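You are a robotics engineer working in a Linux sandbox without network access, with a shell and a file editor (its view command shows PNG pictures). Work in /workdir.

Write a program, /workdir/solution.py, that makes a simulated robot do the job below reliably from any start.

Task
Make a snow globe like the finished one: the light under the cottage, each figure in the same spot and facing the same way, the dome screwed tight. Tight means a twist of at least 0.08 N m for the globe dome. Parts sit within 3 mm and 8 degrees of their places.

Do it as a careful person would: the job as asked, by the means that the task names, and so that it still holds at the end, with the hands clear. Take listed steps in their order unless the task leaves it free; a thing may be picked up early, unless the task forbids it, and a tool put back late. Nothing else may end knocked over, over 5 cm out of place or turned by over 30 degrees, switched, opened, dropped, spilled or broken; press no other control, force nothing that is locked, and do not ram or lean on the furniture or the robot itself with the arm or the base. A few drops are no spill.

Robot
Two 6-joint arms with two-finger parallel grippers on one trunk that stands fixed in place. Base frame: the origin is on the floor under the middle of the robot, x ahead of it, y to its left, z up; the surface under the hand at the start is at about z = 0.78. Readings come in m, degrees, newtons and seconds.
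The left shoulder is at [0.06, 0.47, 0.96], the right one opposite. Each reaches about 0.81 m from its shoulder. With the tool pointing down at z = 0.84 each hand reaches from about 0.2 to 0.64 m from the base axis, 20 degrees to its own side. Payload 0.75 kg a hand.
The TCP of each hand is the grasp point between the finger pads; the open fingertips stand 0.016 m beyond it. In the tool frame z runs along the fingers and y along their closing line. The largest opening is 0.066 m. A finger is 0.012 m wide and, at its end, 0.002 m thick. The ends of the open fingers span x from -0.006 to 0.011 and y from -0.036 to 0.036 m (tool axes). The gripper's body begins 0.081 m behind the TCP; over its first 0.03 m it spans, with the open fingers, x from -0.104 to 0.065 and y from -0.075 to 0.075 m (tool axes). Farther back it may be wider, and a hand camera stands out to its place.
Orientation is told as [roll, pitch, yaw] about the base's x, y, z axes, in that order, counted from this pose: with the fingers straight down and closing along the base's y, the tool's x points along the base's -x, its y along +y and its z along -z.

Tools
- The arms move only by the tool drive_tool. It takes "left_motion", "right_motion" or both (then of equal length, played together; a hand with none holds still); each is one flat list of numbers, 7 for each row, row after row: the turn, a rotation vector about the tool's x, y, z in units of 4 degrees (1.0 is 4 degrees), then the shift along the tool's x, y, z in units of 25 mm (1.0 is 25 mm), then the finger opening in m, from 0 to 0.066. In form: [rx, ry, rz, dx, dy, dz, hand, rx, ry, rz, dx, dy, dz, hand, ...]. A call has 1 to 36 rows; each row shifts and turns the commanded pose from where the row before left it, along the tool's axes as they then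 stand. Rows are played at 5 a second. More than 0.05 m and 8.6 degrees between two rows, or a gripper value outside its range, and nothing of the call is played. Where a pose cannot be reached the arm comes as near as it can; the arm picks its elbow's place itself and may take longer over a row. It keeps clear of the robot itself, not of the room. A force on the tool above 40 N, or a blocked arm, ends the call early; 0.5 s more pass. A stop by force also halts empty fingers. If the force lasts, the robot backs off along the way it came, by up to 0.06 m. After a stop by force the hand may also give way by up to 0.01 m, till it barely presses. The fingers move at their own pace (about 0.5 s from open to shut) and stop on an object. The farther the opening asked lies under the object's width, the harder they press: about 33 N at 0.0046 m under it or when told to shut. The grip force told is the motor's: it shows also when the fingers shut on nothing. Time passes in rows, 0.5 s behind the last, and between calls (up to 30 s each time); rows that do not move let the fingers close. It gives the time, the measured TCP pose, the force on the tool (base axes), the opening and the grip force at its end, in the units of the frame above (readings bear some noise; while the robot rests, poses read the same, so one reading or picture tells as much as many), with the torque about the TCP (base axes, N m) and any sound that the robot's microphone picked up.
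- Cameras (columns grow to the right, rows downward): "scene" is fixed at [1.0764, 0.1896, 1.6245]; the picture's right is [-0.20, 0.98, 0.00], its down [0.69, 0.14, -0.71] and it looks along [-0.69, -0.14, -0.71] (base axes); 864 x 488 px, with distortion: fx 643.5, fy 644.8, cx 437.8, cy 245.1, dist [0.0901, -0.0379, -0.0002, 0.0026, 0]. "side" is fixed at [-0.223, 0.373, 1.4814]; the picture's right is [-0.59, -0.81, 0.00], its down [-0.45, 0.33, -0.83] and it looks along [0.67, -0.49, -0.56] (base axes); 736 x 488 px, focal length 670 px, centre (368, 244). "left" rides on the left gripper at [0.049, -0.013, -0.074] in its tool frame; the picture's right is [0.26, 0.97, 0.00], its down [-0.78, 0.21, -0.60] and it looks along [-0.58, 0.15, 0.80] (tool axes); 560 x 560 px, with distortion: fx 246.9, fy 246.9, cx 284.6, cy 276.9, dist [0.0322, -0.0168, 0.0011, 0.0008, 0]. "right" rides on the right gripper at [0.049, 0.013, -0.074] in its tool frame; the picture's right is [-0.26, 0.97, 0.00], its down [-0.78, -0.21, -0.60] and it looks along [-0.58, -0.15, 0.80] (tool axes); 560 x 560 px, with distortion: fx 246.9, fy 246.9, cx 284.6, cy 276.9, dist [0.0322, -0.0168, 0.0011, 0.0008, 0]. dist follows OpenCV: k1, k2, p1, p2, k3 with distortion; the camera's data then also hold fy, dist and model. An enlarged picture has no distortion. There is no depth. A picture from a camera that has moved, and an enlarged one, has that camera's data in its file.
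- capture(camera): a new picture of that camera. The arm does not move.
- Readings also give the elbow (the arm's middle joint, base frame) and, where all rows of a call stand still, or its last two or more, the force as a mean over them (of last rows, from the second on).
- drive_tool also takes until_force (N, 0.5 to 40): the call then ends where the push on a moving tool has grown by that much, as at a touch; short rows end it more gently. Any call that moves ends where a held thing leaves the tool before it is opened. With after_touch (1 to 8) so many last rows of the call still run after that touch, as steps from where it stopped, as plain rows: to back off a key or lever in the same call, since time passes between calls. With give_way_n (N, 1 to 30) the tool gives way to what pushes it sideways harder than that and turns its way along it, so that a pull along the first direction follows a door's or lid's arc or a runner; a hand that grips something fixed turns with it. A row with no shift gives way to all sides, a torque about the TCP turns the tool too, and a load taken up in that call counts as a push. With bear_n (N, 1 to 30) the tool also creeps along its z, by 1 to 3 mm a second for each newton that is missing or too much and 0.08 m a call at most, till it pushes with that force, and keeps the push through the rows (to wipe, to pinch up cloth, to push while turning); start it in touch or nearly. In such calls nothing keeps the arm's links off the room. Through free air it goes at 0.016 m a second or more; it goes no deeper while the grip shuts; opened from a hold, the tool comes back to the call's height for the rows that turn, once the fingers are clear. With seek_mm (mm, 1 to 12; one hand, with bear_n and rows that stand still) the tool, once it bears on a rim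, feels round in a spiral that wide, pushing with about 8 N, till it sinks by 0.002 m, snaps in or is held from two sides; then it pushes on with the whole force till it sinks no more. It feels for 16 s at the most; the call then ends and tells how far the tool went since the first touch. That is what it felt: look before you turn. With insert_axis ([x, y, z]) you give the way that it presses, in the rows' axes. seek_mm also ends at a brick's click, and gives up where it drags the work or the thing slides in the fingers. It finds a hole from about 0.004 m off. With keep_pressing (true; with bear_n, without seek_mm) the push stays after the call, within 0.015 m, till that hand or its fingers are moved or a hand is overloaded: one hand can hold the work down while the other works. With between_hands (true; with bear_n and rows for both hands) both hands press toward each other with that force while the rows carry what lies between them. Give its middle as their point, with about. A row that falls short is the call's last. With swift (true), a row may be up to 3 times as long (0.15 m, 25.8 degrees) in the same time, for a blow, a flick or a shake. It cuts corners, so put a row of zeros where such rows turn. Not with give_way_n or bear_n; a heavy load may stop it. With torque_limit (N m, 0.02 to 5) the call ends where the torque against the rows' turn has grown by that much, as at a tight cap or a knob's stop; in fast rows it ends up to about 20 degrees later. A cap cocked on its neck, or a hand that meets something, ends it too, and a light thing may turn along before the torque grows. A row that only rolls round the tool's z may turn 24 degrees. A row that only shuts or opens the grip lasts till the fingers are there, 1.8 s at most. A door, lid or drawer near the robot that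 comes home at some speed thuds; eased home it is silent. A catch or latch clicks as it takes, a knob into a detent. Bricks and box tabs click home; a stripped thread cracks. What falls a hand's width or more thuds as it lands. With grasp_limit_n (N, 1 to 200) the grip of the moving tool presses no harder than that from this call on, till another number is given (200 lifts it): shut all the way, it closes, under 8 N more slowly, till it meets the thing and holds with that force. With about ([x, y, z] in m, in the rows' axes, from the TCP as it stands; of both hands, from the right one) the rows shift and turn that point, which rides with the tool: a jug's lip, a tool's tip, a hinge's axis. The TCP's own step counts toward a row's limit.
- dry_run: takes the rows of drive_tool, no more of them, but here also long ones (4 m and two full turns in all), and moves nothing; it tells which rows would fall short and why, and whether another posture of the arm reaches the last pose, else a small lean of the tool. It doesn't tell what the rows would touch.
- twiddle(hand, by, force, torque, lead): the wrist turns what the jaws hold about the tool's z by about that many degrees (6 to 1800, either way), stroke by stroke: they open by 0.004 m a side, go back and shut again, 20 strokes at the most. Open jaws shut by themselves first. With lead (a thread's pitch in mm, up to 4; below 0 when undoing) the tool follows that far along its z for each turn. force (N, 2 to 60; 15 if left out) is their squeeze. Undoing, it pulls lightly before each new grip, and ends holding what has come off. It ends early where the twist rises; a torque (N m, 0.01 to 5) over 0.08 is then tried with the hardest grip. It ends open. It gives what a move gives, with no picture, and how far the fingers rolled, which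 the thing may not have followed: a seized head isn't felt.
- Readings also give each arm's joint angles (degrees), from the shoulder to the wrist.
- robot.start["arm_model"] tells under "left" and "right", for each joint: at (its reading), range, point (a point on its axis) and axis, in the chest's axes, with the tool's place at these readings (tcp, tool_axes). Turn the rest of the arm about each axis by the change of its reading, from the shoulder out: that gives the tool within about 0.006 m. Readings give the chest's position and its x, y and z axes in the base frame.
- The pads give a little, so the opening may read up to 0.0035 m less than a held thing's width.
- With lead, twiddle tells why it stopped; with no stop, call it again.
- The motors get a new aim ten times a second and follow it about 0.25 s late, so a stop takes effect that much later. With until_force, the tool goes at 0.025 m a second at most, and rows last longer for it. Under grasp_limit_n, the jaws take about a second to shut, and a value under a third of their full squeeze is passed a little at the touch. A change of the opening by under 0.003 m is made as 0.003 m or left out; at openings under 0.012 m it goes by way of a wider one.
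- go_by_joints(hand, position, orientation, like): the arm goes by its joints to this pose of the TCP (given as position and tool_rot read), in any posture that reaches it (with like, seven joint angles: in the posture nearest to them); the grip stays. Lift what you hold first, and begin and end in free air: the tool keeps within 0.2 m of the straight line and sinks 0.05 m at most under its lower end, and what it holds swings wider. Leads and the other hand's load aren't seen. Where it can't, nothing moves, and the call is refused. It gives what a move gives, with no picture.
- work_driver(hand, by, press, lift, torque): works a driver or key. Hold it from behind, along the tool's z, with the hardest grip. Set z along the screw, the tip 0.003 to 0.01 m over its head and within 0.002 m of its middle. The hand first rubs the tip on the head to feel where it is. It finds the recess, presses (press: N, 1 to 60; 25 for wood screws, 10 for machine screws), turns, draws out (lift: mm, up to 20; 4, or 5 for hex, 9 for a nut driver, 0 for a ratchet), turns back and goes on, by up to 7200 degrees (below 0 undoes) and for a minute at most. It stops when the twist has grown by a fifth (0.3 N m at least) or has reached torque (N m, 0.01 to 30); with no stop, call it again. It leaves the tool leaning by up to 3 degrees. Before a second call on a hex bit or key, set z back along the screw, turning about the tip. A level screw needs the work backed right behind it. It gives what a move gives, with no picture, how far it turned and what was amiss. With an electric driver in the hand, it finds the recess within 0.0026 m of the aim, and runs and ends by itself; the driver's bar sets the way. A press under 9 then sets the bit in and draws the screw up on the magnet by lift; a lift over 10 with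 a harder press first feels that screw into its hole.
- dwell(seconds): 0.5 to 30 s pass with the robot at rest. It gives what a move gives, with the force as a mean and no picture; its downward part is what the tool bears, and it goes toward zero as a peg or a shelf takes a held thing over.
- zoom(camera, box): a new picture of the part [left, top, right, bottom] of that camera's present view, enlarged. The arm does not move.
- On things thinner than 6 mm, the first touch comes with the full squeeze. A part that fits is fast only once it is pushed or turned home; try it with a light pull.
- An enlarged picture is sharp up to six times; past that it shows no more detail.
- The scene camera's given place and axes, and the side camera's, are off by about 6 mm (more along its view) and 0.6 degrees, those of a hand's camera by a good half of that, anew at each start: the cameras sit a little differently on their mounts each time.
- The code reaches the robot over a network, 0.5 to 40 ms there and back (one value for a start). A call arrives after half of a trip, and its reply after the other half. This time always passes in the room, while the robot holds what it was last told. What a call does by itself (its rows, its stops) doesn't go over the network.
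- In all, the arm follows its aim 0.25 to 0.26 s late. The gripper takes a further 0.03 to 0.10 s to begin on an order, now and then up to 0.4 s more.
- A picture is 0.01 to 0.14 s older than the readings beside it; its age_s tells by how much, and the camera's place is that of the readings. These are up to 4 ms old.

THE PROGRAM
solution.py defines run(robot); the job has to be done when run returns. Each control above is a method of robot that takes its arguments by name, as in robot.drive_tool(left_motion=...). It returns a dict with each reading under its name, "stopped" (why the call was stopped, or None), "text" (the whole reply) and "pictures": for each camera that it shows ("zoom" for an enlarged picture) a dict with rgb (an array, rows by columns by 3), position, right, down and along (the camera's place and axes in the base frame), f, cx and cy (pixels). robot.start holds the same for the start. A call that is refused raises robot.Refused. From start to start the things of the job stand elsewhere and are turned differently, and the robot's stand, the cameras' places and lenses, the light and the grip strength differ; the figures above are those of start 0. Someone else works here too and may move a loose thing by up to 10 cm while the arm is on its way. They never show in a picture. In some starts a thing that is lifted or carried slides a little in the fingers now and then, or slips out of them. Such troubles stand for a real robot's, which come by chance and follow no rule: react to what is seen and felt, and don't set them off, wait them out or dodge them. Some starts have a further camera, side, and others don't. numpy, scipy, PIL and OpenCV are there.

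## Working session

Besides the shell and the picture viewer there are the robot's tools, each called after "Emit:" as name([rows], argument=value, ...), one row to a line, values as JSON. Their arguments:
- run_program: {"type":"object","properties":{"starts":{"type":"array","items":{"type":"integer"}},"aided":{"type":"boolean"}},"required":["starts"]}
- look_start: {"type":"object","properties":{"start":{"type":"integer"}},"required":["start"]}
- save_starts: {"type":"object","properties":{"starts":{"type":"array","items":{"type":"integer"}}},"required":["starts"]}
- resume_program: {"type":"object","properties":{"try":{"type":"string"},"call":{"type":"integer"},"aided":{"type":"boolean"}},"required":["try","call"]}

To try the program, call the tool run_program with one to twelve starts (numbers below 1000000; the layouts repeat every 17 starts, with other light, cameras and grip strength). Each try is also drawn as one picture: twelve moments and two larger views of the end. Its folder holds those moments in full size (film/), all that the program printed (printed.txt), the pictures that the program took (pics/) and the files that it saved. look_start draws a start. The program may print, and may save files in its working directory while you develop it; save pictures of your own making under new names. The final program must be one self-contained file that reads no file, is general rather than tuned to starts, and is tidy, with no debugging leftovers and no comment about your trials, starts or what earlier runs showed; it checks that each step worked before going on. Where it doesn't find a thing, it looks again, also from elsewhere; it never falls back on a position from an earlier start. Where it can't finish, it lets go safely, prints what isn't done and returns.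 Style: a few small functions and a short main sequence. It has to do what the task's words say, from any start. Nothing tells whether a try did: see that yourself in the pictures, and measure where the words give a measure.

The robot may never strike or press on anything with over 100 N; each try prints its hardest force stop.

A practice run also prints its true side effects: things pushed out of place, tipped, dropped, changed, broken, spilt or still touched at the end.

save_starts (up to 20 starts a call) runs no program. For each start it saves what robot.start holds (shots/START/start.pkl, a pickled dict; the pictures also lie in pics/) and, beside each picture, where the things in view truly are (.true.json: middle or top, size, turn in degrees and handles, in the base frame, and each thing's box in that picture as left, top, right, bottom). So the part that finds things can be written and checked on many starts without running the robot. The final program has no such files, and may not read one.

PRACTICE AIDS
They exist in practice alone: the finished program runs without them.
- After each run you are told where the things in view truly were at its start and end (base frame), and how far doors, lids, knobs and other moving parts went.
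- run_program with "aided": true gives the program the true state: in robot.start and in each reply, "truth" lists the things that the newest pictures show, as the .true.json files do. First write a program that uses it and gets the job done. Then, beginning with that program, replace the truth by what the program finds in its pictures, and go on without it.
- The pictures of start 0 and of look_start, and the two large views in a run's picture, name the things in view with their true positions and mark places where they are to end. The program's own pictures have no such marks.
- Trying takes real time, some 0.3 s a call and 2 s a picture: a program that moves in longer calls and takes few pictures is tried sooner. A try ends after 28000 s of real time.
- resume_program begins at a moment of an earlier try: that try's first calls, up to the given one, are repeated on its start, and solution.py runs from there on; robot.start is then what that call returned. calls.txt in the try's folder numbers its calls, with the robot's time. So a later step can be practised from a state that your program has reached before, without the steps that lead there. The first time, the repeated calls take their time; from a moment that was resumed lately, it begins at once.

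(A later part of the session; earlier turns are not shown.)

```bash
cd /workdir; cat src/c_kin.py src/d_arm.py src/e_plan.py
```

```text
# ---------------------------------------------------------------- arm kinematics

UPPER, FOREARM, HAND, WIDEST = 0.3059, 0.3, 0.2, 0.066
LIMITS = np.array([[-170, -170, 26, -130, 12, -168], [170, -11, 150, 130, 122, 168]])      # well inside the joints' ranges
SPAN = 0.5945                      # the wrist's distance from the shoulder with the elbow a little past its limit
DOWN = np.diag([-1.0, 1, -1, 1])
ALONG_HAND = pose(R=[[0, 0, 1], [0, 1, 0], [-1, 0, 0]])


def forward(shoulder, q):
    """The tool's pose for the angles (degrees) of waist, upper arm, elbow, forearm roll, wrist and hand roll."""
    return (pose(shoulder) @ turn(Z, q[0]) @ turn(Y, q[1]) @ pose(X * UPPER) @ turn(Y, q[2]) @ pose(X * FOREARM)
            @ turn(X, q[3]) @ turn(Y, q[4]) @ turn(X, q[5]) @ pose(X * HAND) @ ALONG_HAND)


def inverse(shoulder, T):
    """The joint angles for one or many tool poses, and the wrist's distance from the shoulder."""
    wrist = T[..., :3, 3] - HAND * T[..., :3, 2] - shoulder
    span = norm(wrist, axis=-1)
    waist = np.arctan2(wrist[..., 1], wrist[..., 0])
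    elbow = np.arccos(((span ** 2 - UPPER ** 2 - FOREARM ** 2) / (2 * UPPER * FOREARM)).clip(-1, 1))
    upper = -np.arcsin(wrist[..., 2] / span) - np.arctan2(FOREARM * np.sin(elbow), UPPER + FOREARM * np.cos(elbow))
    fore = Rotation.from_euler("ZY", np.stack([waist, upper + elbow], -1)).as_matrix()
    W = np.swapaxes(fore, -1, -2) @ T[..., :3, :3] @ ALONG_HAND[:3, :3].T
    q = [waist, upper, elbow, np.arctan2(W[..., 1, 0], -W[..., 2, 0]), np.arccos(W[..., 0, 0].clip(-1, 1)),
         np.arctan2(W[..., 0, 1], W[..., 0, 2])]
    return np.degrees(np.stack(q, -1)), span


def tool_pose(position, yaw, lean=0.0):
    """Fingers down, turned by yaw and leaning forward (away from the camera's side) by lean."""
    return pose(position) @ turn(Z, yaw) @ turn(Y, -lean) @ DOWN


# ---------------------------------------------------------------- one arm

class Trouble(Exception):
    """A step did not work out."""


LAG = np.array([[-0.12, -1.6, -0.7, -0.25, -0.4, -0.2],     # command minus reading of a joint that turns down
                [0.12, 0.6, 0.45, 0.2, 0.25, 0.2]])          # and of one that turns up, in degrees
DOUBT = np.diag([1.0, 0.7, 0.7, 2.5, 2.0, 1.5]) ** 2        # how far the joints' readings may be off
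GIVE = np.array([1, 1, 1, 3, 3, 3])                         # how soft the joints are, one against another


class Arm:
    """Steers one arm by its joints, making up for their friction and for the errors of their readings."""

    def __init__(self, robot, side):
        self.robot, self.side = robot, side
        chest = pose(robot.start["chest position"], np.transpose(robot.start["chest axes"]))
        self.base = place(chest, np.array(robot.start["arm_model"][side]["point"][1]))
        self.shoulder = self.base.copy()                        # where it is in the scene camera's reckoning
        self.offsets, self.doubt = np.zeros(6), DOUBT.copy()    # true minus read joint angles, and their covariance
        self.camera_shift = np.zeros(3)                         # true minus given place, in tool axes
        self.way = np.zeros(6, int)
        self.trim = np.zeros(3)                                 # how far beyond a pose it has to aim
        self.opening = WIDEST
        self.load, self.held = None, None                       # the part in the fingers and its pose in the tool's frame
        self.ready = False
        self.note(robot.start)
        self.aim = self.read.copy()
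        self.lens = View(robot.start["pictures"][side])
        self.mount = inv(self.tool) @ self.lens.frame

    def note(self, reply):
        R = Rotation.from_euler("xyz", reply[self.side + "_tool_rot"], degrees=True).as_matrix()
        self.read = inverse(self.base, pose(reply[self.side + "_position"], R) @ DOWN)[0]
        self.gap = reply[self.side + "_grip_width"]
        self.reply = reply

    @property
    def joints(self):
        return self.read + self.offsets

    @property
    def tool(self):
        return forward(self.shoulder, self.joints)

    def solve(self, T):
        """The joint angles for a pose, which is drawn in toward the shoulder if it lies too far off."""
        wrist = T[:3, 3] - HAND * T[:3, 2] - self.shoulder
        share = np.sqrt(max(SPAN ** 2 - wrist[2] ** 2, 0.01)) / norm(wrist[:2])
        return inverse(self.shoulder, pose(wrist * [1, 1, 0] * min(share - 1, 0)) @ T)[0]

    def screens(self):
        """What the hand hides from its camera."""
        return [(fingers(self.gap), self.tool)] + ([(SHAPES[self.load], self.tool @ self.held)] if self.load else [])

    def play(self, aims, pace=1.0, **options):
        """Lead the command through these joint angles; a stop by the robot raises Trouble."""
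        rows = []
        for aim in aims:
            line = [forward(self.shoulder, q) for q in np.linspace(self.aim, aim, 9)]
            steps = np.array([step_to(a, b) for a, b in zip(line, line[1:])])
            count = 8 * max(norm(steps[:, :3], axis=1).max() / 0.04, norm(steps[:, 3:], axis=1).max() / 0.14) / pace
            line = [forward(self.shoulder, q) for q in np.linspace(self.aim, aim, int(count) + 2)]
            for step in (inv(a) @ b for a, b in zip(line, line[1:])):
                rows.append([*np.degrees(rotvec(step)) / 4, *step[:3, 3] / 0.025, self.opening])
            self.aim = np.array(aim)
        for k in range(0, len(rows), 36):
            motion = {self.side + "_motion": np.ravel(rows[k:k + 36]).tolist()}
            self.note(self.robot.drive_tool(**motion, **options))
            if self.reply["stopped"] or "out of reach" in self.reply["text"]:
                self.aim = self.read.copy()
                raise Trouble(f"the {self.side} arm was stopped: {self.reply['stopped'] or 'out of reach'}")

    def follow(self, path, pace=1.0):
        """Go from the first of these true joint angles through the rest, taking up each joint's friction before it turns."""
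        aims, here = [], path[0] - self.offsets
        for there in np.clip(path[1:], LIMITS[0] - 4, LIMITS[1] + 4) - self.offsets:
            self.way = np.where(abs(there - here) > 0.03, there > here, self.way).astype(int)
            lag = LAG[self.way, range(6)]
            if abs(here + lag - (aims or [self.aim])[-1]).max() > 0.2:
                aims.append(here + lag)
            aims.append(there + lag)
            here = there
        self.play(aims + aims[-1:], pace)

    def glide(self, *stops, pace=0.4):
        """Go through these poses in straight lines."""
        start = pose(self.trim) @ self.tool
        path = [self.solve(start)]
        for T in stops:
            T = pose(self.trim) @ T
            step = step_to(start, T)
            shares = np.linspace(0, 1, int(norm(step[:3]) / 0.02) + 2)[1:]
            path += [self.solve(nudged(start, s * step)) for s in shares]
            start = T
        self.follow(path, pace)

    def alight(self, T, within, tries=5, hop=6 * MM):
        """Come down to a pose in free air, again and again until the tool, or its load's foot, rests near enough to it."""
        for _ in range(tries):
            self.glide(raised(T, hop), T, pace=0.15)
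            miss = ((T - self.tool) @ (self.held if self.load else pose()))[:3, 3]
            self.trim = (self.trim + 0.6 * miss).clip(-7 * MM, np.array([7, 7, 14]) * MM)
            if norm(miss * [1, 1, 0.45]) < within:
                return

    def press(self, depth):
        """Push straight down on what the tool rests on, as if to go this much deeper. Gives the joint angles aimed at."""
        here = self.solve(pose(self.trim) @ self.tool)
        lever = np.array([(self.tool - forward(self.shoulder, self.joints + e))[2, 3] for e in 0.1 * np.eye(6)]) / 0.1
        there = here + depth * GIVE * lever / (GIVE @ lever ** 2)
        self.follow([here, there], pace=0.2)
        return there

    def grip(self, opening, **options):
        self.opening = float(np.clip(opening, 0, WIDEST))
        self.play([self.aim] * 3, **options)

    def relax(self):
        """Stop pushing in any direction."""
        self.play([self.read + LAG.mean(0)])

    def look(self, points, margin):
        """A picture from the hand's camera, enlarged round the points."""
        camera = self.tool @ pose(self.camera_shift)
        self.lens.frame = camera @ self.mount
        view = View(enlarged(self.robot, self.side, self.lens, points, margin))
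        view.frame = camera @ inv(forward(self.base, self.read)) @ view.frame
        return view

    def find_fingers(self):
        """Learn where the camera truly sits from how it sees the fingers."""
        shots, fits = [], []
        for opening in (0.042, 0.054, WIDEST):
            self.grip(opening)
            view = self.look(self.tool[None, :3, 3], 0.055)
            view.frame = inv(self.tool) @ view.frame
            shots.append((view, fingers(self.gap, 1)))
        spread, (right, down, along) = (4, 4, 4, 0.3, 0.3, 0.3), view.frame[:3, :3].T
        for shot, distance in itertools.product(shots, np.arange(-10, 11, 2.5) * MM):
            T = match(*shot, [pose(distance * along)], grid(12 * MM, MM, right, down), MM)[1]
            fits.append(refine(*shot, T, spread, 2 * MM))
        best = max(fits, key=lambda fit: fit[1])[0]
        self.camera_shift -= np.median([refine(*shot, best, spread, MM)[0][:3, 3] for shot in shots], 0)

    def calibrate(self, T):
        """Learn the joints' offsets from a thing, seen at pose T, that truly stands level on the table."""
        own = inv(self.tool) @ T
        miss = lambda q: (forward(self.shoulder, q) @ own)[[0, 1, 2], [2, 2, 3]] - [0, 0, TABLE]
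        H = np.array([miss(self.joints + 0.1 * e) - miss(self.joints) for e in np.eye(6)]).T / 0.1
        self.doubt += 0.1 ** 2 * np.eye(6)
        gain = self.doubt @ H.T @ inv(H @ self.doubt @ H.T + np.diag([0.005, 0.005, 0.5 * MM]) ** 2)
        self.offsets -= gain @ miss(self.joints)
        self.doubt -= gain @ H @ self.doubt
        return self.tool @ own


# ---------------------------------------------------------------- planning

RISE, PLAY = 85 * MM, 12 * MM      # how high the hand hovers over its work, and how much wider than a part it opens
RELAY = 6.0                        # what setting a part down on the way costs
ROUND = ("light", "tall fir", "small fir", "lantern", "dome")
GLASS = Shape(*[("glass", lathe((r, 0), (r, z), sides=18)) for r, z in ((61, 92), (52, 108), (38, 122))], spacing=99)
BODY = np.array([[x, y, -98, 19] for x in np.linspace(-88, 52, 6) for y in np.linspace(-58, 58, 5)]
                + [[0, 0, z, 42] for z in (-140, -170, -200)] + [[49, 0, -80, 20]]) * MM


class Room:
    """The things as a height map that tells how much free space there is beside any point."""

    def __init__(self, bodies, board):
        self.board = board
        self.prisms = [place(T, np.array(corners) * MM) for shape, T in bodies for _, corners in shape.pieces]
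        height = np.full((900, 450), TABLE, np.float32)
        for corners in sorted(self.prisms, key=lambda c: c[:, 2].max()):
            cv2.fillConvexPoly(height, cv2.convexHull(self.cells(corners)), round(corners[:, 2].max(), 3))
        self.levels = np.unique(height)
        self.gaps = np.array([np.uint8(2 * cv2.distanceTransform(np.uint8(height < level), cv2.DIST_L2, 3).clip(0, 125))
                              for level in [*self.levels, 9]])

    @staticmethod
    def cells(points):
        return np.round((points[..., :2] + [0, 0.9]) / (2 * MM)).clip(0, [449, 899]).astype(np.int32)

    def clearance(self, centres, radii, headroom):
        """The least gap (mm) beside any ball of each set of balls."""
        cell = self.cells(centres)
        level = np.searchsorted(self.levels, centres[..., 2] - radii - headroom)
        return (self.gaps[level, cell[..., 1], cell[..., 0]] - radii / MM).min(-1)


def arm_balls(arm, tools, gap, load=np.zeros((0, 3))):
    """Balls that cover fingers, hand, forearm and load at each of the tool's poses."""
    balls = [*BODY, *np.c_[load, np.zeros(len(load))]]
    for z in (16, 13, 9, 4, -2, -9, -17, -25, -40, -55, -70):
        a, b, c, d = (np.interp(-z, -FINGER[:, 0], column) for column in FINGER[:, 1:].T)
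        r = (d - c) / 2
        balls += [np.array([x, side * (gap / MM / 2 + c + r), min(z, 16 - r), r]) * MM
                  for x in np.linspace(a + r, b - r, 3) for side in (-1, 1)]
    balls = np.array(balls)
    waist, upper = np.radians(inverse(arm.shoulder, tools)[0][:, :2].T)
    elbow = arm.shoulder + UPPER * np.c_[np.cos(waist) * np.cos(upper), np.sin(waist) * np.cos(upper), -np.sin(upper)]
    wrist = tools[:, :3, 3] - HAND * tools[:, :3, 2]
    forearm = np.linspace(elbow, wrist, 7, axis=1)
    hand = balls[:, :3] @ tools[:, :3, :3].transpose(0, 2, 1) + tools[:, None, :3, 3]
    return np.concatenate([hand, forearm], 1), np.r_[balls[:, 3], [35 * MM] * 7]


def strain(arm, room, tools, gap, heights=(0, 1, 0.5, 0.25, 0.1)):
    """How awkward each tool pose is, with the way straight up from it; infinite where it cannot be had."""
    cost = np.zeros(len(tools))
    for height in heights:
        k = np.flatnonzero(np.isfinite(cost))
        poses = raised(tools[k], height * RISE)
        q = inverse(arm.shoulder, poses)[0] if len(k) else np.zeros((0, 6))
        slack = np.minimum(q - LIMITS[0], LIMITS[1] - q).min(1)
        cost[k[slack <= 0]] = np.inf
        k, poses, elbow, slack = (column[slack > 0] for column in (k, poses, q[:, 2], slack))
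        if len(k) == 0:
            break
        free = room.clearance(*arm_balls(arm, poses, gap), 0.5 * MM)
        awkward = 8 / (slack + 2) + ((52 - elbow).clip(0) / 9) ** 2 + 12 / free.clip(1)
        cost[k] = np.maximum(cost[k], np.where(free > 1.5, awkward, np.inf))
    return cost


def effort(arm, room, parts, tools, gap):
    """What it costs to work on a part at each pair of poses: by the hand's lean, the arm's strain and the camera's view."""
    lean = np.degrees(np.arctan2(-tools[:, 2, 0], -tools[:, 2, 2]))
    cost = np.where((abs(tools[:, 2, 1]) < 0.25) & (abs(lean) < 72), ((lean - 10) / 28) ** 2 + ((lean - 10) / 36) ** 4, np.inf)
    k = np.isfinite(cost)
    sightline = np.linspace((parts[k] + tools[k])[:, :3, 3] / 2, (tools[k] @ arm.mount)[:, :3, 3], 12, axis=1)
    cost[k] += strain(arm, room, tools[k], gap) + (3 - room.clearance(sightline, 0, 0)).clip(0) * 2
    return cost


def travel(arm, room, goal):
    """Swing the arm to the pose `goal`, no higher than it takes to pass over everything."""
    load = place(arm.held, SHAPES[arm.load].corners[::3]) if arm.load else np.zeros((0, 3))
    ends = [arm.joints, arm.solve(goal)]
    for height in np.arange(min(arm.tool[2, 3], goal[2, 3]), 1.2, 0.015):
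        over = [arm.solve(raised(T, max(height - T[2, 3], 0))) for T in (arm.tool, goal)]
        over = [(q + (end - q + 180) // 360 * 360).clip(LIMITS[0] - 4, LIMITS[1] + 4) for q, end in zip(over, ends)]
        tools = np.array([forward(arm.shoulder, q) for q in np.linspace(*over, 40)])
        if room.clearance(*arm_balls(arm, tools, max(arm.gap, arm.opening), load), 10 * MM).min() > 15:
            break
    arm.follow([ends[0], *np.repeat(over, 2, axis=0), ends[1]], pace=0.6 if arm.load else 1.0)
    arm.aim += 0.4 * (arm.read + LAG[arm.way, range(6)] - arm.aim)      # the reckoning of the command drifts otherwise


GRIPS = {  # the closing line's direction, the width across it, the pads' x and z (mm), the least lean, and how poor a hold it is
    "light": [(0, 16, 0, 13, 0, 0)],
    "cottage": [(90, 38, 0, 22, 0, 0), (0, 31, 0, 22, 0, 2), (90, 36, 0, 11, 0, 4)],
    "tall fir": [(0, 25.8, 0, 20, 0, 0), (0, 21.1, 0, 38.7, 0, 8)],
    "small fir": [(0, 21.8, 0, 20, 0, 0), (0, 17.9, 0, 31.3, 0, 8)],
    "lantern": [(0, 14, 0, 17, 0, 0)],
    "deer": [(0, 8, -1, 23, 0, 0), (0, 8, -1, 30, 0, 2), (90, 21, -1, 25, 60, 4)],
    "dome": [(0, 26.2, 0, 129, 0, 0)]}
Move = collections.namedtuple("Move", "arm grasp width start goal final")


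def grasp_pose(x, z, yaw, lean, beyond=5, across=3):
    """The tool's pose in a part's frame, with the finger tips reaching `beyond` mm past the point (x, 0, z)."""
    return tool_pose(np.array([x, 0, z]) * MM, yaw, lean) @ pose(np.array([-across, 0, beyond - 16]) * MM)


def grasps(name):
    """All the ways to hold a part: the tool's poses in its frame, the widths held, and how poor a hold each is."""
    flips = [0] if name in ROUND else [0, 180]
    rows = [(grasp_pose(x, z, yaw + flip, lean, beyond), width * MM, poorness + 2.0 * (beyond < 5))
            for yaw, width, x, z, least, poorness in GRIPS[name]
            for flip, lean, beyond in itertools.product(flips, range(-180, 180, 10), (5, 1.5)) if abs(lean) >= least]
    return [np.array(column) for column in zip(*rows)]


def access(arm, room, name, rests):
    """For each resting pose and each grasp: the least cost, and the turn about a round part's axis that gives it."""
    holds, widths, _ = grasps(name)
    spins = np.array([turn(Z, a) for a in (range(0, 360, 15) if name in ROUND else [0])])
    parts = (np.array(rests)[:, None] @ spins).reshape(-1, 4, 4)
    cost = np.array([effort(arm, room, parts, parts @ hold, width + PLAY) for hold, width in zip(holds, widths)])
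    cost = cost.reshape(len(holds), len(rests), len(spins))
    return cost.min(2).T, spins[cost.argmin(2).T]


def relays(room, name, spacing=40 * MM):
    """Poses in which a part may be set down among the other things, or on the board, to be taken again in another way."""
    (near, right, _), (far, left, _) = np.vstack(room.prisms).min(0), np.vstack(room.prisms).max(0)
    spots = list(box(np.arange(near + 0.02, far - 0.01, spacing), np.arange(right + 0.1, left + 0.1, spacing), [TABLE]))
    if room.board is not None and name != "dome":
        spots += list(place(room.board, box((-55, -27, 0, 27, 55), [0], [16]) * MM))
    ways = [(lying, yaw) for lying in [(0, 0), *KINDS[name].lying]
            for yaw in ([0] if name in ROUND and lying == (0, 0) else range(0, 360, 45))]
    rests = []
    for way in ways:
        span = norm(place(resting(name, np.zeros(2), 0, *way), SHAPES[name].corners)[:, :2], axis=1).max() / MM
        rests += [resting(name, spot[:2], spot[2], *way) for spot in spots if room.clearance(spot[None], 0, -2 * MM) > span + 15]
    return rests


def easiest(arm, room, goals):
    """Of these poses for the held part, the one that the arm brings it to most easily, or None."""
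    spins = [turn(Z, a) for a in (range(0, 360, 15) if arm.load in ROUND else [0])]
    goals = np.array([goal @ spin for goal in goals for spin in spins])
    cost = effort(arm, room, goals, goals @ inv(arm.held), arm.gap + PLAY)
    return goals[cost.argmin()] if np.isfinite(cost.min()) else None


def plan(arms, room, name, start, seat, failed):
    """The first move of the easiest way that takes a part to its seat, by way of the table if need be.
    Grasps like those of the moves that have failed count as harder."""
    holds, widths, poorness = grasps(name)
    rests = [start, raised(seat, 5 * MM if name == "light" else 0)]
    for spacing, enough in (None, RELAY + 2), (40 * MM, np.inf), (17 * MM, np.inf):
        rests[2:] = relays(room, name, spacing) if spacing else []
        costs, spins = (np.array(a) for a in zip(*[access(arm, room, name, rests) for arm in arms]))
        for move in failed:
            costs[arms.index(move.arm)] += 1.5 * ((holds * move.grasp)[:, :3, :3].sum((1, 2)) > 2.9)
        to_go = np.where(np.arange(len(rests)) == 1, 0, np.inf)
        for _ in range(4):
            onward = costs + poorness + to_go[:, None]
            to_go[2:] = (costs + onward.min(1, keepdims=True)).min((0, 2))[2:] + RELAY
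        total = costs[:, 0] + onward.min(1)
        if total.min() < enough:
            break
    if not np.isfinite(total.min()):
        raise Trouble(f"neither hand has a way to bring the {name} to its place")
    a, g = np.unravel_index(total.argmin(), total.shape)
    n = onward[a, :, g].argmin()
    return Move(arms[a], holds[g], widths[g], start @ spins[a, 0, g], (seat if n == 1 else rests[n]) @ spins[a, n, g], n == 1)
```

```bash
cd /workdir; cat src/f_bench.py src/h_main.py
```

```text
# ---------------------------------------------------------------- what is where

PARKED = {"left": np.array([10.0, -105, 105, 0, 75, 0]), "right": np.array([-15.0, -105, 105, 0, 75, 0])}


class Bench:
    """The two arms, and the shapes and poses of the things on the table."""

    def __init__(self, robot):
        self.robot = robot
        self.arms = [Arm(robot, side) for side in PARKED]
        self.shapes, self.things, self.done = dict(SHAPES), {}, []
        self.failed = collections.defaultdict(list)     # for each part, the moves that went wrong

    def seat(self, name):
        return self.things["plinth"] @ pose(np.array(SEATS[name]) * MM)

    def take_in(self, name):
        """Count a part as seated; one that goes under the dome belongs to the plinth's shape from now on."""
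        self.done.append(name)
        if name != "dome":
            pieces = [(colour, np.add(corners, SEATS[name])) for colour, corners in SHAPES[name].pieces]
            self.shapes["plinth"] = Shape(*self.shapes["plinth"].pieces, *pieces, spacing=1.5)
            self.things.pop(name, None)

    def room(self, without=None):
        things = {name: T for name, T in self.things.items() if name != without}
        domed = {"dome": 0, "sample": 25 * MM}
        return Room([(self.shapes[name], T) for name, T in things.items()]
                    + [(GLASS, T @ pose(domed[name] * Z)) for name, T in things.items() if name in domed], things.get("board"))

    def screens(self, name, T, eye):
        """The other things that may hide some of a thing at pose T from the eye."""
        ray, near = place(T, self.shapes[name].middle) - eye, []
        for other, U in self.things.items():
            to_other = place(U, self.shapes[other].middle) - eye
            aside = to_other - ray * np.clip(to_other @ ray / (ray @ ray), 0, 1)
            if other != name and norm(aside) < self.shapes[name].radius + self.shapes[other].radius:
                near.append((self.shapes[other], U))
        return near

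    def park(self):
        for arm in self.arms:
            if abs(arm.joints - PARKED[arm.side]).max() > 8:
                travel(arm, self.room(), forward(arm.shoulder, PARKED[arm.side]))


# ---------------------------------------------------------------- searching the table

AREA = np.dstack(np.broadcast_arrays(*np.ogrid[0.17:0.69:0.002, -0.66:0.42:0.002], TABLE))
BOARD_HOLES = np.array([(0, 35), (0, -35), (55, -35), (-55, 35)]) * MM


def patch(name):
    """The points of a thing that bear its telling colour."""
    shape, colour = SHAPES[name], KINDS[name].colour
    return shape.points[(shape.colours == colour) & (shape.points[:, 2] > 0.1 * (colour == "gold"))]


def blobs(view, name):
    """The points at which the thing's telling colour stands out, the strongest first."""
    spots, sigma = AREA + Z * patch(name)[:, 2].mean(), 0.7 * patch(name).std(0).mean() / (2 * MM)
    tint = view.sample(view.tint(KINDS[name].colour), spots)
    near, wide = (cv2.GaussianBlur(tint, (0, 0), s) for s in (sigma, 3 * sigma))
    heat = near[..., 0] * norm(near - wide, axis=2).clip(max=1)
    peaks = (heat == cv2.dilate(heat, np.ones((9, 9)))) & (heat > 0.02)
    return spots[peaks][np.argsort(-heat[peaks])]


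def ray_at(eye, point, z):
    return eye + (point - eye) * (z - eye[2]) / (point[..., 2:] - eye[2])


def settle(bench, name, T, eye):
    """Slide a thing along the line of sight onto what bears it."""
    corners = place(T, SHAPES[name].corners)
    foot = np.r_[corners[corners[:, 2] < corners[:, 2].min() + 2 * MM, :2].mean(0), corners[:, 2].min()]
    pegged = name not in RIMS and T[2, 2] > 0.9
    for base, rise, bears in (("plinth", 31.5 if name == "dome" else 36, lambda p: norm(p) < 48 * MM or "dome" in bench.done),
                              ("board", 6, lambda p: pegged and norm(BOARD_HOLES - p, axis=1).min() < 4.5 * MM),
                              ("board", 16, lambda p: (abs(p) < [0.083, 0.061]).all())):
        there = ray_at(eye, foot, TABLE + rise * MM)
        if name in SEATS and base in bench.things and bears(place(inv(bench.things[base]), there)[:2]):
            return pose(there - foot) @ T
    return pose(ray_at(eye, foot, TABLE) - foot) @ T


def in_line(name, poses, eye, spot):
    """The poses, moved over the table until the thing's telling colour is in line with the spot."""
    marks = np.array(poses)[:, :3] @ np.r_[patch(name).mean(0), 1]
    return [pose(ray_at(eye, spot, mark[2]) - mark) @ T for T, mark in zip(poses, marks)]


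def unexplained(bench, eye, spots):
    """Those of the spots whose colour does not come from a thing that is known already."""
    for name, T in bench.things.items():
        hides = lambda shape, U: shape.hides(place(inv(U), eye), place(inv(U), ray_at(eye, spots, spots[:, 2:] - 15 * MM)))
        hidden = hides(SHAPES[name], T) & (name != "board")
        if name == "sample":
            hidden |= hides(GLASS, raised(T, 25 * MM))
        if name == "plinth":
            hidden &= norm(ray_at(eye, spots, TABLE + 36 * MM) - T[:3, 3], axis=1) > 0.06
            for part in bench.done:
                hidden |= hides(SHAPES[part], bench.seat(part))
        spots = spots[~hidden]
    return spots


def taken(bench, name, T):
    """Whether another thing is known to stand just where this one would."""
    return any(norm((T - U)[:2, 3]) < 0.4 * min(SHAPES[name].radius, SHAPES[other].radius) and abs(T - U)[2, 3] < 20 * MM
               for other, U in bench.things.items() if other != "board")


def examine(bench, name, view, poses, reach):
    """The share of a thing that is seen at its best fit near these poses, and that fit."""
    shape, grain = bench.shapes[name], KINDS[name].grain
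    colours, T = match(view, shape, poses, grid(reach, 0.7 * grain), grain)
    T = settle(bench, name, T, view.eye)
    others = bench.screens(name, T, view.eye)
    T, share = refine(view, shape, T, (15, 15, 15, 0.5, 0.5, 6), 1.4 * grain, others)
    in_view = view.shows(shape.outline(T, view.eye, others)[0]).sum() / len(shape.outline(T, view.eye)[0])
    share = share * min(1.6 * in_view, 1) * min(colours / 0.35, 1) + 0.04 * (T[2, 2] > 0.9)
    T = settle(bench, name, T, view.eye)
    return 0 if taken(bench, name, T) else share, T


def find(bench, name, view, look):
    """Search a wide view for a thing, and make sure of it in an enlarged picture."""
    shape, (_, grain, yaws, lying), eye = bench.shapes[name], KINDS[name], view.eye
    view.tints.clear()
    spots = unexplained(bench, eye, blobs(view, name))[:6 if name in ("plinth", "board") else 30]
    upright = [resting(name, np.zeros(2), TABLE, yaw=yaw) for yaw in yaws]
    fallen = [resting(name, np.zeros(2), TABLE, way, yaw) for way in lying for yaw in range(0, 360, 10)]
    reach = 1.2 * patch(name).std(0).max() + 8 * MM
    step, fits = max(1.4 * grain, reach / 10), [(0, None)]
    for poses in filter(None, (upright, fallen)):
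        rough = [match(view, shape, in_line(name, poses[::2], eye, spot), grid(reach, step), step) for spot in spots]
        fits += [examine(bench, name, view, [spun(name, T, a) for a in (0, -5, 5, -10, 10)], 1.5 * step)
                 for _, T in sorted(rough, key=first)[-6:]]
        if max(fits, key=first)[0] > 0.55:
            break
    for share, T in sorted(fits, key=first)[:-4:-1]:
        if share > 0.2:
            reach = max(4 * grain, shape.radius / 4)
            close, spot = look(place(T, shape.corners), reach + 14 * MM), place(T, patch(name).mean(0))
            groups = [[T]] + [in_line(name, poses[k:k + 6], eye, spot) for poses in (upright, fallen) for k in range(0, len(poses), 6)]
            share, T = max((examine(bench, name, close, group, reach) for group in groups), key=first)
            if share > (0.28 if shape.radius > 50 * MM else 0.44 if T[2, 2] > 0.9 else 0.52):
                return faced(name, close, T)
    return None


def viewpoints(bench):
    """Wide views of the table, each with its way to enlarge: the scene camera's, then the hands' from several places."""
    scene = View(bench.robot.start["pictures"]["scene"])
    zoom = lambda points, margin: enlarged(bench.robot, "scene", scene, points, margin)
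    tiles = [tile[::5, ::5].reshape(-1, 3) for strip in np.array_split(AREA, 2) for tile in np.array_split(strip, 3, 1)]
    pictures = [zoom(np.vstack(tiles), 1.0)] + [zoom(tile, 30 * MM) for tile in tiles]
    yield pasted(pictures, scene.size, 2.2), lambda points, margin: View(zoom(points, margin))
    for arm, ys in zip(bench.arms, [(0.2, 0.05), (-0.15, -0.35)]):
        for y in ys if not arm.load else ():
            spot = np.array([0.36, y, 1.03])
            travel(arm, bench.room(), tool_pose(spot, heading(spot - arm.shoulder), 30))
            yield arm.look(spot[None], 1.0), arm.look
        bench.park()


def survey(bench):
    """Bring the places of all things up to date. Once the dome is on, it stands for the whole globe."""
    bench.park()
    view = View(bench.robot.capture(camera="scene")["pictures"]["scene"])
    loose = ["dome"] if "dome" in bench.done else [name for name in KINDS if name not in bench.done]
    wanted = [name for name in loose if name not in (arm.load for arm in bench.arms) and not still_there(bench, name, view)]
    before = {name: bench.things.pop(name) for name in wanted if name in bench.things}
    for view, look in viewpoints(bench) if wanted else ():
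        for name in wanted:
            T = None if name in bench.things else find(bench, name, view, look)
            if T is not None:
                moved = name not in before or norm((T - before[name])[:3] @ np.r_[SHAPES[name].middle, 1]) > 4 * MM
                bench.things[name] = T if moved else before[name]
        if all(name in bench.things for name in wanted):
            break
    if "dome" in bench.done and "dome" in bench.things:
        bench.things.setdefault("plinth", pose(TABLE * Z))[:2, 3] = bench.things["dome"][:2, 3]


def still_there(bench, name, view):
    """Whether a thing is seen where it was last; a plinth is judged by the dome if that covers it."""
    if name not in bench.things:
        return False
    if name == "plinth" and "dome" in bench.things and norm((bench.things["dome"] - bench.seat("dome"))[:3, 3]) < 20 * MM:
        name = "dome"
    T, grain = bench.things[name], 1.4 * KINDS[name].grain
    return match(view, bench.shapes[name], [T], grid(4 * MM, MM), grain, bench.screens(name, T, view.eye))[0] > 0.36


# ---------------------------------------------------------------- the job

STEPS = ["light", "cottage", "deer", "small fir", "lantern", "tall fir", "dome", "screwing"]


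def bring(bench, name):
    """Pick a part up and take it to its place, or one step nearer to it. An arm that is not ready is only calibrated."""
    move = plan(bench.arms, bench.room(name), name, bench.things[name], bench.seat(name), bench.failed[name])
    spin = inv(bench.seat(name)) @ move.goal
    try:
        if not move.arm.ready:
            prepare(bench, move.arm)
        elif name != "dome" or not dome_is_on(bench, move):
            pick(bench, name, move)
            if move.final:
                insert(bench, move.arm, bench.seat(name) @ spin)
            else:
                set_down(bench, move.arm, move.goal)
    except Trouble:
        bench.failed[name].append(move)
        move.arm.ready = False
        recover(bench, move.arm)
        raise


def unload(bench, arm, retry):
    """Get rid of a part that is still held after trouble: into its place if that is to be tried again, else onto the table."""
    room = bench.room()
    seat = easiest(arm, room, [bench.seat(arm.load)]) if retry and "plinth" in bench.things else None
    spot = easiest(arm, room, relays(room, arm.load)) if seat is None else None
    try:
        if seat is not None:
            insert(bench, arm, seat)
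        elif spot is not None:
            set_down(bench, arm, spot)
    except Trouble:
        recover(bench, arm)
        raise


def advance(bench, step, attempt):
    """Look how things stand, and do what comes next for this step."""
    survey(bench)
    holder = next((arm for arm in bench.arms if arm.load), None)
    name = "dome" if step == "screwing" else step
    if holder:
        unload(bench, holder, attempt % 3 > 0)
    elif name not in bench.things or "plinth" not in bench.things:
        raise Trouble(f"the {name} or the plinth is nowhere to be seen")
    elif step == "screwing":
        screw(bench)
    else:
        bring(bench, name)


def run(robot):
    bench = Bench(robot)
    for step in STEPS:
        for attempt in range(24):
            try:
                advance(bench, step, attempt)
            except Trouble as trouble:
                print("Trying again:", trouble)
            if step in bench.done:
                break
        else:
            break
    try:
        for arm in bench.arms:
            if arm.load:
                unload(bench, arm, False)
        bench.park()
    except Trouble as trouble:
        print(trouble)
    missing = [step for step in STEPS if step not in bench.done]
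    print("Not done: " + ", ".join(missing) if missing else "The snow globe is finished.")
```

```bash
cd /workdir; cat src/g_skills.py
```

```text
# ---------------------------------------------------------------- close looks

def sight(bench, arm, name, reach, spread=(5, 5, 2, 0.8, 0.8, 4), nudges=np.zeros((1, 6))):
    """Fit a resting thing in the hand's camera, and bring the arm's reckoning into line with it."""
    shape, grain, T = bench.shapes[name], KINDS[name].grain, bench.things[name]
    view = arm.look(np.vstack([place(U, s.corners) for s, U in [(shape, T), *arm.screens()[1:]]]), reach + 4 * MM)
    others, fits = arm.screens() + bench.screens(name, T, view.eye), []
    for nudge in nudges:
        poses = [spun(name, nudged(T, nudge), a) for a in ((0, -4, 4, -8, 8) if reach > 10 * MM else [0])]
        found = match(view, shape, poses, grid(reach, min(grain, reach / 4)), grain, others)[1]
        fits.append(refine(view, shape, found, spread, 1.4 * grain, others))
    found, share = max(fits, key=lambda fit: support(view, shape, fit[0], others))
    if share < 0.25 and reach < 20 * MM:
        return sight(bench, arm, name, 20 * MM, spread)
    if share < 0.25:
        del bench.things[name]
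        raise Trouble(f"the {name} is not where it was")
    if arm.load:
        check_hold(arm, view, [(fingers(arm.gap), arm.tool), (shape, found)])
    camera, found = inv(arm.tool) @ view.frame, faced(name, view, found)
    if name in ("plinth", "board") and share > 0.45 and arm.load != "dome":     # the dome may tip the plinth
        found = arm.calibrate(found)
    slip = (T - found)[:3, 3] * [1, 1, 0]
    if norm(slip) < 15 * MM or not arm.ready:
        arm.shoulder += slip
        found = pose(slip) @ found
    bench.things[name] = found
    view.frame = arm.tool @ camera
    if T[:3, 0] @ found[:3, 0] < 0:
        raise Trouble(f"the {name} faces the other way")
    return view


def likeliest(view, shape, expected, starts, spread, others, pivot=None):
    """The best of the fits from these poses, with a liking for those that lie near the expected one."""
    fits = [refine(view, shape, T, spread, 1.5 * MM, others, pivot) for T in starts]
    moved = lambda T: norm(place(T, shape.corners) - place(expected, shape.corners), axis=1).max()
    return max(fits, key=lambda fit: support(view, shape, fit[0], others) * max(1 - 30 * moved(fit[0]), 0.85))


def check_hold(arm, view, others):
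    """Fit the held part anew, in the tool's frame, as it may have slid or turned between the pads."""
    shape, T, pad, spread = SHAPES[arm.load], arm.held, pose(np.array([3, 0, 11]) * MM), (2, 2, 2, 3, 3, 3)
    view, others = copy.copy(view), [(other, inv(arm.tool) @ U) for other, U in others]
    view.frame = inv(arm.tool) @ view.frame
    if arm.load == "deer" and arm.gap < 12 * MM:        # its flat sides lie against the pads
        T, spread = nudged(T, np.r_[0, 0, 0, np.cross(T[:3, 1], Y) / T[1, 1]]), (2, 2, 2, 0.05, 3, 0.05)
    swung = lambda swings: np.array([pad @ turn(swing, 1) @ inv(pad) @ T for swing in swings])
    slid = [match(view, shape, poses, grid(10 * MM, MM, X, Z), MM, others)[1]
            for poses in np.split(swung(box([0], range(-16, 17, 4), [0])), 3)]
    ray = unit(place(T, shape.middle) - view.eye)
    starts = [pose(d * MM * ray) @ U for U in (T, *slid) for d in (0, -3, 3)]
    if arm.load == "dome":                              # a slight swing takes its ring a long way
        starts += list(swung(grid(3.6, 1.2)))
    found, share = likeliest(view, shape, T, starts, spread, others, pad[:3, 3])
    if share < 0.15:
        raise Trouble(f"the {arm.load} is not seen between the fingers")
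    arm.held = found


def check_seat(bench, arm, name):
    """See whether a part sits in its place; if so, count it in and lift the hand away."""
    expected = lambda: raised(bench.seat(name), THREAD * (name == "dome"))
    bench.things[name] = expected()
    view, seat = sight(bench, arm, "plinth", 6 * MM), expected()
    others = arm.screens() + [(bench.shapes["plinth"], bench.things["plinth"])]
    starts = [raised(seat, height * MM) for height in (0, 2, 4, 8)]
    T, share = likeliest(view, SHAPES[name], seat, starts, (0.5, 0.5, 0.5, 0.7, 0.7, 2), others)
    bench.things[name] = faced(name, view, T)
    off = inv(seat) @ bench.things[name]
    straight = angle(off[:3, 2], Z) < 5 and (name in ROUND or angle(off[:3, 0], X) < 6)
    if share < 0.22:
        del bench.things[name]
    elif straight and max(norm(off[:2, 3]), off[2, 3]) < 2.4 * MM:
        bench.take_in(name)
        arm.glide(raised(arm.tool, RISE - 20 * MM))
    return name in bench.done


def dome_is_on(bench, move):
    """Whether the dome lies on its thread already, where it cannot be lifted without the plinth."""
    if norm((move.start - bench.seat("dome"))[:2, 3]) > 15 * MM:
        return False
    move.arm.opening = WIDEST
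    travel(move.arm, bench.room(), raised(move.start @ move.grasp, 30 * MM))
    sight(bench, move.arm, "plinth", 25 * MM)
    return check_seat(bench, move.arm, "dome")


def prepare(bench, arm):
    """Calibrate an arm's camera and joints over a big, flat thing."""
    name = "board" if "board" in bench.things and (arm.side == "left" or "dome" in bench.done) else "plinth"
    centre = place(bench.things[name], SHAPES[name].middle)
    tools = np.array([tool_pose(centre, heading(centre - arm.shoulder), lean) @ pose([0.01, 0, -distance])
                      for distance in (0.15, 0.18, 0.22) for lean in range(12, 50, 4)])
    cost = strain(arm, bench.room(), tools, WIDEST, [0]) + 0.1 * np.arange(len(tools))
    travel(arm, bench.room(), tools[cost.argmin()])
    arm.find_fingers()
    arm.doubt = DOUBT.copy()
    slants = box([0], [0], (-0.008, 0.008))[:, None] @ np.eye(3, 6) + grid(0.06, 0.06) @ np.eye(3, 6, 3)
    sight(bench, arm, name, 50 * MM, (15, 15, 15, 5, 5, 5), slants.reshape(-1, 6))
    sight(bench, arm, name, 8 * MM, (5, 5, 5, 2, 2, 4))
    arm.ready = True


# ---------------------------------------------------------------- moving parts

SQUEEZE = 30


def hover(bench, arm, T):
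    travel(arm, bench.room(), raised(T, RISE + 20 * MM * (arm.load == "dome")))


def find_window(bench, move):
    """Look at the cottage from one side after another until a long wall shows which way it faces."""
    for yaw in (0, 55, -55, 90, -90):
        tool = spun("cottage", bench.things["cottage"], yaw) @ move.grasp
        if np.isfinite(strain(move.arm, bench.room(), tool[None], WIDEST, [1])[0]):
            hover(bench, move.arm, tool)
            view = sight(bench, move.arm, "cottage", 22 * MM)
            if facing(view, bench.things["cottage"]) is not None:
                return


def pick(bench, name, move):
    """Take a part with the planned grasp and lift it."""
    arm = move.arm
    target = lambda height: raised(bench.things[name], height) @ move.grasp
    bench.things[name] = move.start
    arm.opening = min(move.width + 30 * MM, WIDEST)
    if name == "cottage":
        find_window(bench, move)
    hover(bench, arm, target(0))
    sight(bench, arm, name, 22 * MM)
    arm.opening = move.width + PLAY
    arm.glide(target(RISE))
    arm.alight(target(15 * MM), 2 * MM, tries=2)
    sight(bench, arm, name, 4 * MM)
    arm.alight(target(0), MM, tries=4, hop=5 * MM)
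    arm.grip(0, grasp_limit_n=SQUEEZE)
    T = bench.things.pop(name)
    if not -5 * MM < arm.gap - move.width < 3 * MM:
        raise Trouble(f"the fingers did not close on the {name}")
    arm.load, arm.held = name, inv(arm.tool) @ T
    arm.glide(raised(arm.tool, 14 * MM), pace=0.08)
    arm.glide(raised(arm.tool, RISE - 14 * MM), pace=0.3)


def let_go(arm):
    """Open the fingers a little and lift them clear."""
    arm.relax()
    arm.load = None
    arm.grip(arm.gap + PLAY + MM)
    arm.glide(raised(arm.tool, 20 * MM), pace=0.2)


def set_down(bench, arm, goal):
    """Stand or lay the held part on the table."""
    target = lambda height: raised(goal, height) @ inv(arm.held)
    hover(bench, arm, target(0))
    arm.alight(target(14 * MM), 2 * MM, tries=2)
    check_hold(arm, arm.look(place(arm.tool @ arm.held, SHAPES[arm.load].corners), 10 * MM), arm.screens()[:1])
    arm.alight(target(6 * MM), 2 * MM, tries=1)
    arm.glide(target(-5 * MM), pace=0.05)
    bench.things[arm.load] = goal
    let_go(arm)
    arm.glide(raised(arm.tool, RISE - 20 * MM))


def peck(bench, arm, target):
    """Bring the held part down on its place, again and again until it goes in."""
    rim, floor = RIMS.get(arm.load, 9.5) * MM, THREAD * (arm.load == "dome")
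    off = lambda held=None: (arm.tool @ (arm.held if held is None else held) - bench.seat(arm.load))[:3, 3]
    drift, room, upright = np.zeros(3), bench.room(), arm.held[:3, 2]
    for count in range(14):
        unpushed = arm.held
        if room.clearance(*arm_balls(arm, target(0)[None], arm.gap), 0)[0] < -6 or angle(unpushed[:3, 2], upright) > 20:
            raise Trouble(f"the {arm.load} has turned too far between the fingers")
        aside = turn(Z, 137 * count)[:3, 0] * max(count - 3, 0) ** 0.5 * 0.5 * MM
        arm.alight(pose(aside - drift) @ target(rim + 3 * MM), 0.8 * MM, tries=5, hop=4 * MM)
        arm.glide(raised(arm.tool, rim - 7 * MM - off()[2]), pace=0.08)
        sight(bench, arm, "plinth", 4 * MM)
        drift[:2] += 0.25 * (off() - aside)[:2].clip(-2 * MM, 2 * MM)
        if norm(off()[:2]) < 1.5 * MM or off()[2] < rim - 2 * MM:
            arm.glide(raised(arm.tool, floor - 5 * MM - off()[2]), pace=0.08)
            sight(bench, arm, "plinth", 4 * MM)
            if max(off()[2], off(unpushed)[2]) < (rim + floor) / 2 and norm(off()[:2]) < 3 * MM + floor:
                return
        arm.alight(raised(arm.tool, rim + 6 * MM - off()[2]), 2 * MM, tries=1)
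        sight(bench, arm, "plinth", 4 * MM)
    raise Trouble(f"the {arm.load} does not go into its place")


def insert(bench, arm, goal):
    """Put the held part into its place on the plinth."""
    name, spin = arm.load, inv(bench.seat(arm.load)) @ goal
    target = lambda height: raised(bench.seat(name), height) @ spin @ inv(arm.held)
    hover(bench, arm, target(0))
    sight(bench, arm, "plinth", 25 * MM)
    for height in (90, 45, RIMS.get(name, 9.5) + 6)[name != "dome":]:
        arm.alight(target(height * MM), 1.5 * MM, tries=2)
        sight(bench, arm, "plinth", 4 * MM)
    peck(bench, arm, target)
    let_go(arm)
    arm.grip(min(arm.opening + 20 * MM, WIDEST) if name in ("cottage", "dome") else arm.opening)
    if not check_seat(bench, arm, name):
        raise Trouble(f"the {name} does not sit in its place")


def recover(bench, arm):
    """After trouble, get the hand clear, with what it holds if that is still there."""
    if arm.load is None or arm.gap < 3 * MM or "left the tool" in (arm.reply["stopped"] or ""):
        arm.load = None
        arm.grip(arm.opening or arm.gap + PLAY)
    arm.glide(raised(arm.tool, np.clip(TABLE + 0.26 - arm.tool[2, 3], 0, RISE)), pace=0.3)


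# ---------------------------------------------------------------- screwing the dome

TWIST_STEP, PRESS = 12, 16 * MM      # degrees between two readings of the twist; how far below the dome the hand aims


def stroke(bench):
    """The arm, the grasp on the dome's knob and the range of yaws that give the longest turn."""
    room, foot, options = bench.room("dome"), bench.things["dome"][:3, 3], []
    for arm, lean in itertools.product(bench.arms, (0, 4, 8, 12, 18, 24, 32)):
        grasp = grasp_pose(0, 127, 0, lean, across=0)
        yaws = heading(foot - arm.shoulder) + np.arange(150, -151, -TWIST_STEP)
        tools = np.array([pose(foot) @ turn(Z, yaw) @ grasp for yaw in yaws])
        yaws = yaws[np.isfinite(strain(arm, room, tools, 42 * MM, (0, 0.2)))]
        yaws = max(np.split(yaws, np.flatnonzero(np.diff(yaws) < -1.5 * TWIST_STEP) + 1), key=len)
        if len(yaws) > 3:
            options.append((min(len(yaws), 12) - lean / 2 + len(yaws) / 100, arm, grasp, yaws))
    if not options:
        raise Trouble("neither hand can turn the dome")
    return max(options, key=first)[1:]


def twist(arm, poses, twists):
    """Turn the dome through the poses, pressing on it so that the plinth stays put.
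    Ends early, with True, where the twist has risen well beyond the thread's friction."""
    arm.grip(0, grasp_limit_n=SQUEEZE)
    if abs(arm.gap - 25 * MM) > 4 * MM:
        raise Trouble("the fingers did not close on the dome's knob")
    path = inverse(arm.shoulder, poses)[0]
    path += arm.press(PRESS) - path[0]
    for step in zip(path, path[1:]):
        arm.follow(step)
        twists.append(-arm.tool[:3, 2] @ arm.reply[arm.side + "_torque"] / -arm.tool[2, 2])
        rise = np.array(twists[-4:]) - max(np.median([0.07] * 9 + twists), 0.07)
        if rise[-1] > 0.24 or (len(rise) == 4 and rise.min() > 0.1):
            return True
    return False


def screw(bench):
    """Turn the dome in strokes until two in a row find it tight, and see that it has gone all the way down."""
    arm, grasp, yaws = stroke(bench)
    if not arm.ready:
        prepare(bench, arm)
    target = lambda yaw, above=0: pose(bench.things["dome"][:3, 3] + above * Z) @ turn(Z, yaw) @ grasp
    twists, tight = [], 0
    try:
        arm.opening = 50 * MM
        travel(arm, bench.room(), target(yaws[0], 30 * MM))
        sight(bench, arm, "dome", 25 * MM)
        while tight < 2 and len(twists) * TWIST_STEP < 900:
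            arm.alight(target(yaws[0]), 1.2 * MM, tries=3)
            sight(bench, arm, "dome", 5 * MM)
            arm.alight(target(yaws[0]), 1.2 * MM, tries=2)
            poses = np.array([target(yaw, PITCH * (yaw - yaws[0]) / 360) for yaw in yaws])
            tight = tight + 1 if twist(arm, poses, twists) else 0
            arm.relax()
            arm.grip(50 * MM)
            here = heading((arm.tool @ inv(grasp) @ turn(Z, -yaws.mean()))[:, 0]) + yaws.mean()
            arm.glide(*[target(yaw, 2 * MM) for yaw in yaws[::-1] if yaw > here - TWIST_STEP], pace=1)
            sight(bench, arm, "dome", 12 * MM)
    finally:
        recover(bench, arm)
    if tight < 2 or (bench.things["dome"] - bench.seat("dome"))[2, 3] > 4 * MM:
        raise Trouble("the dome is not screwed down tight")
    bench.done.append("screwing")
```

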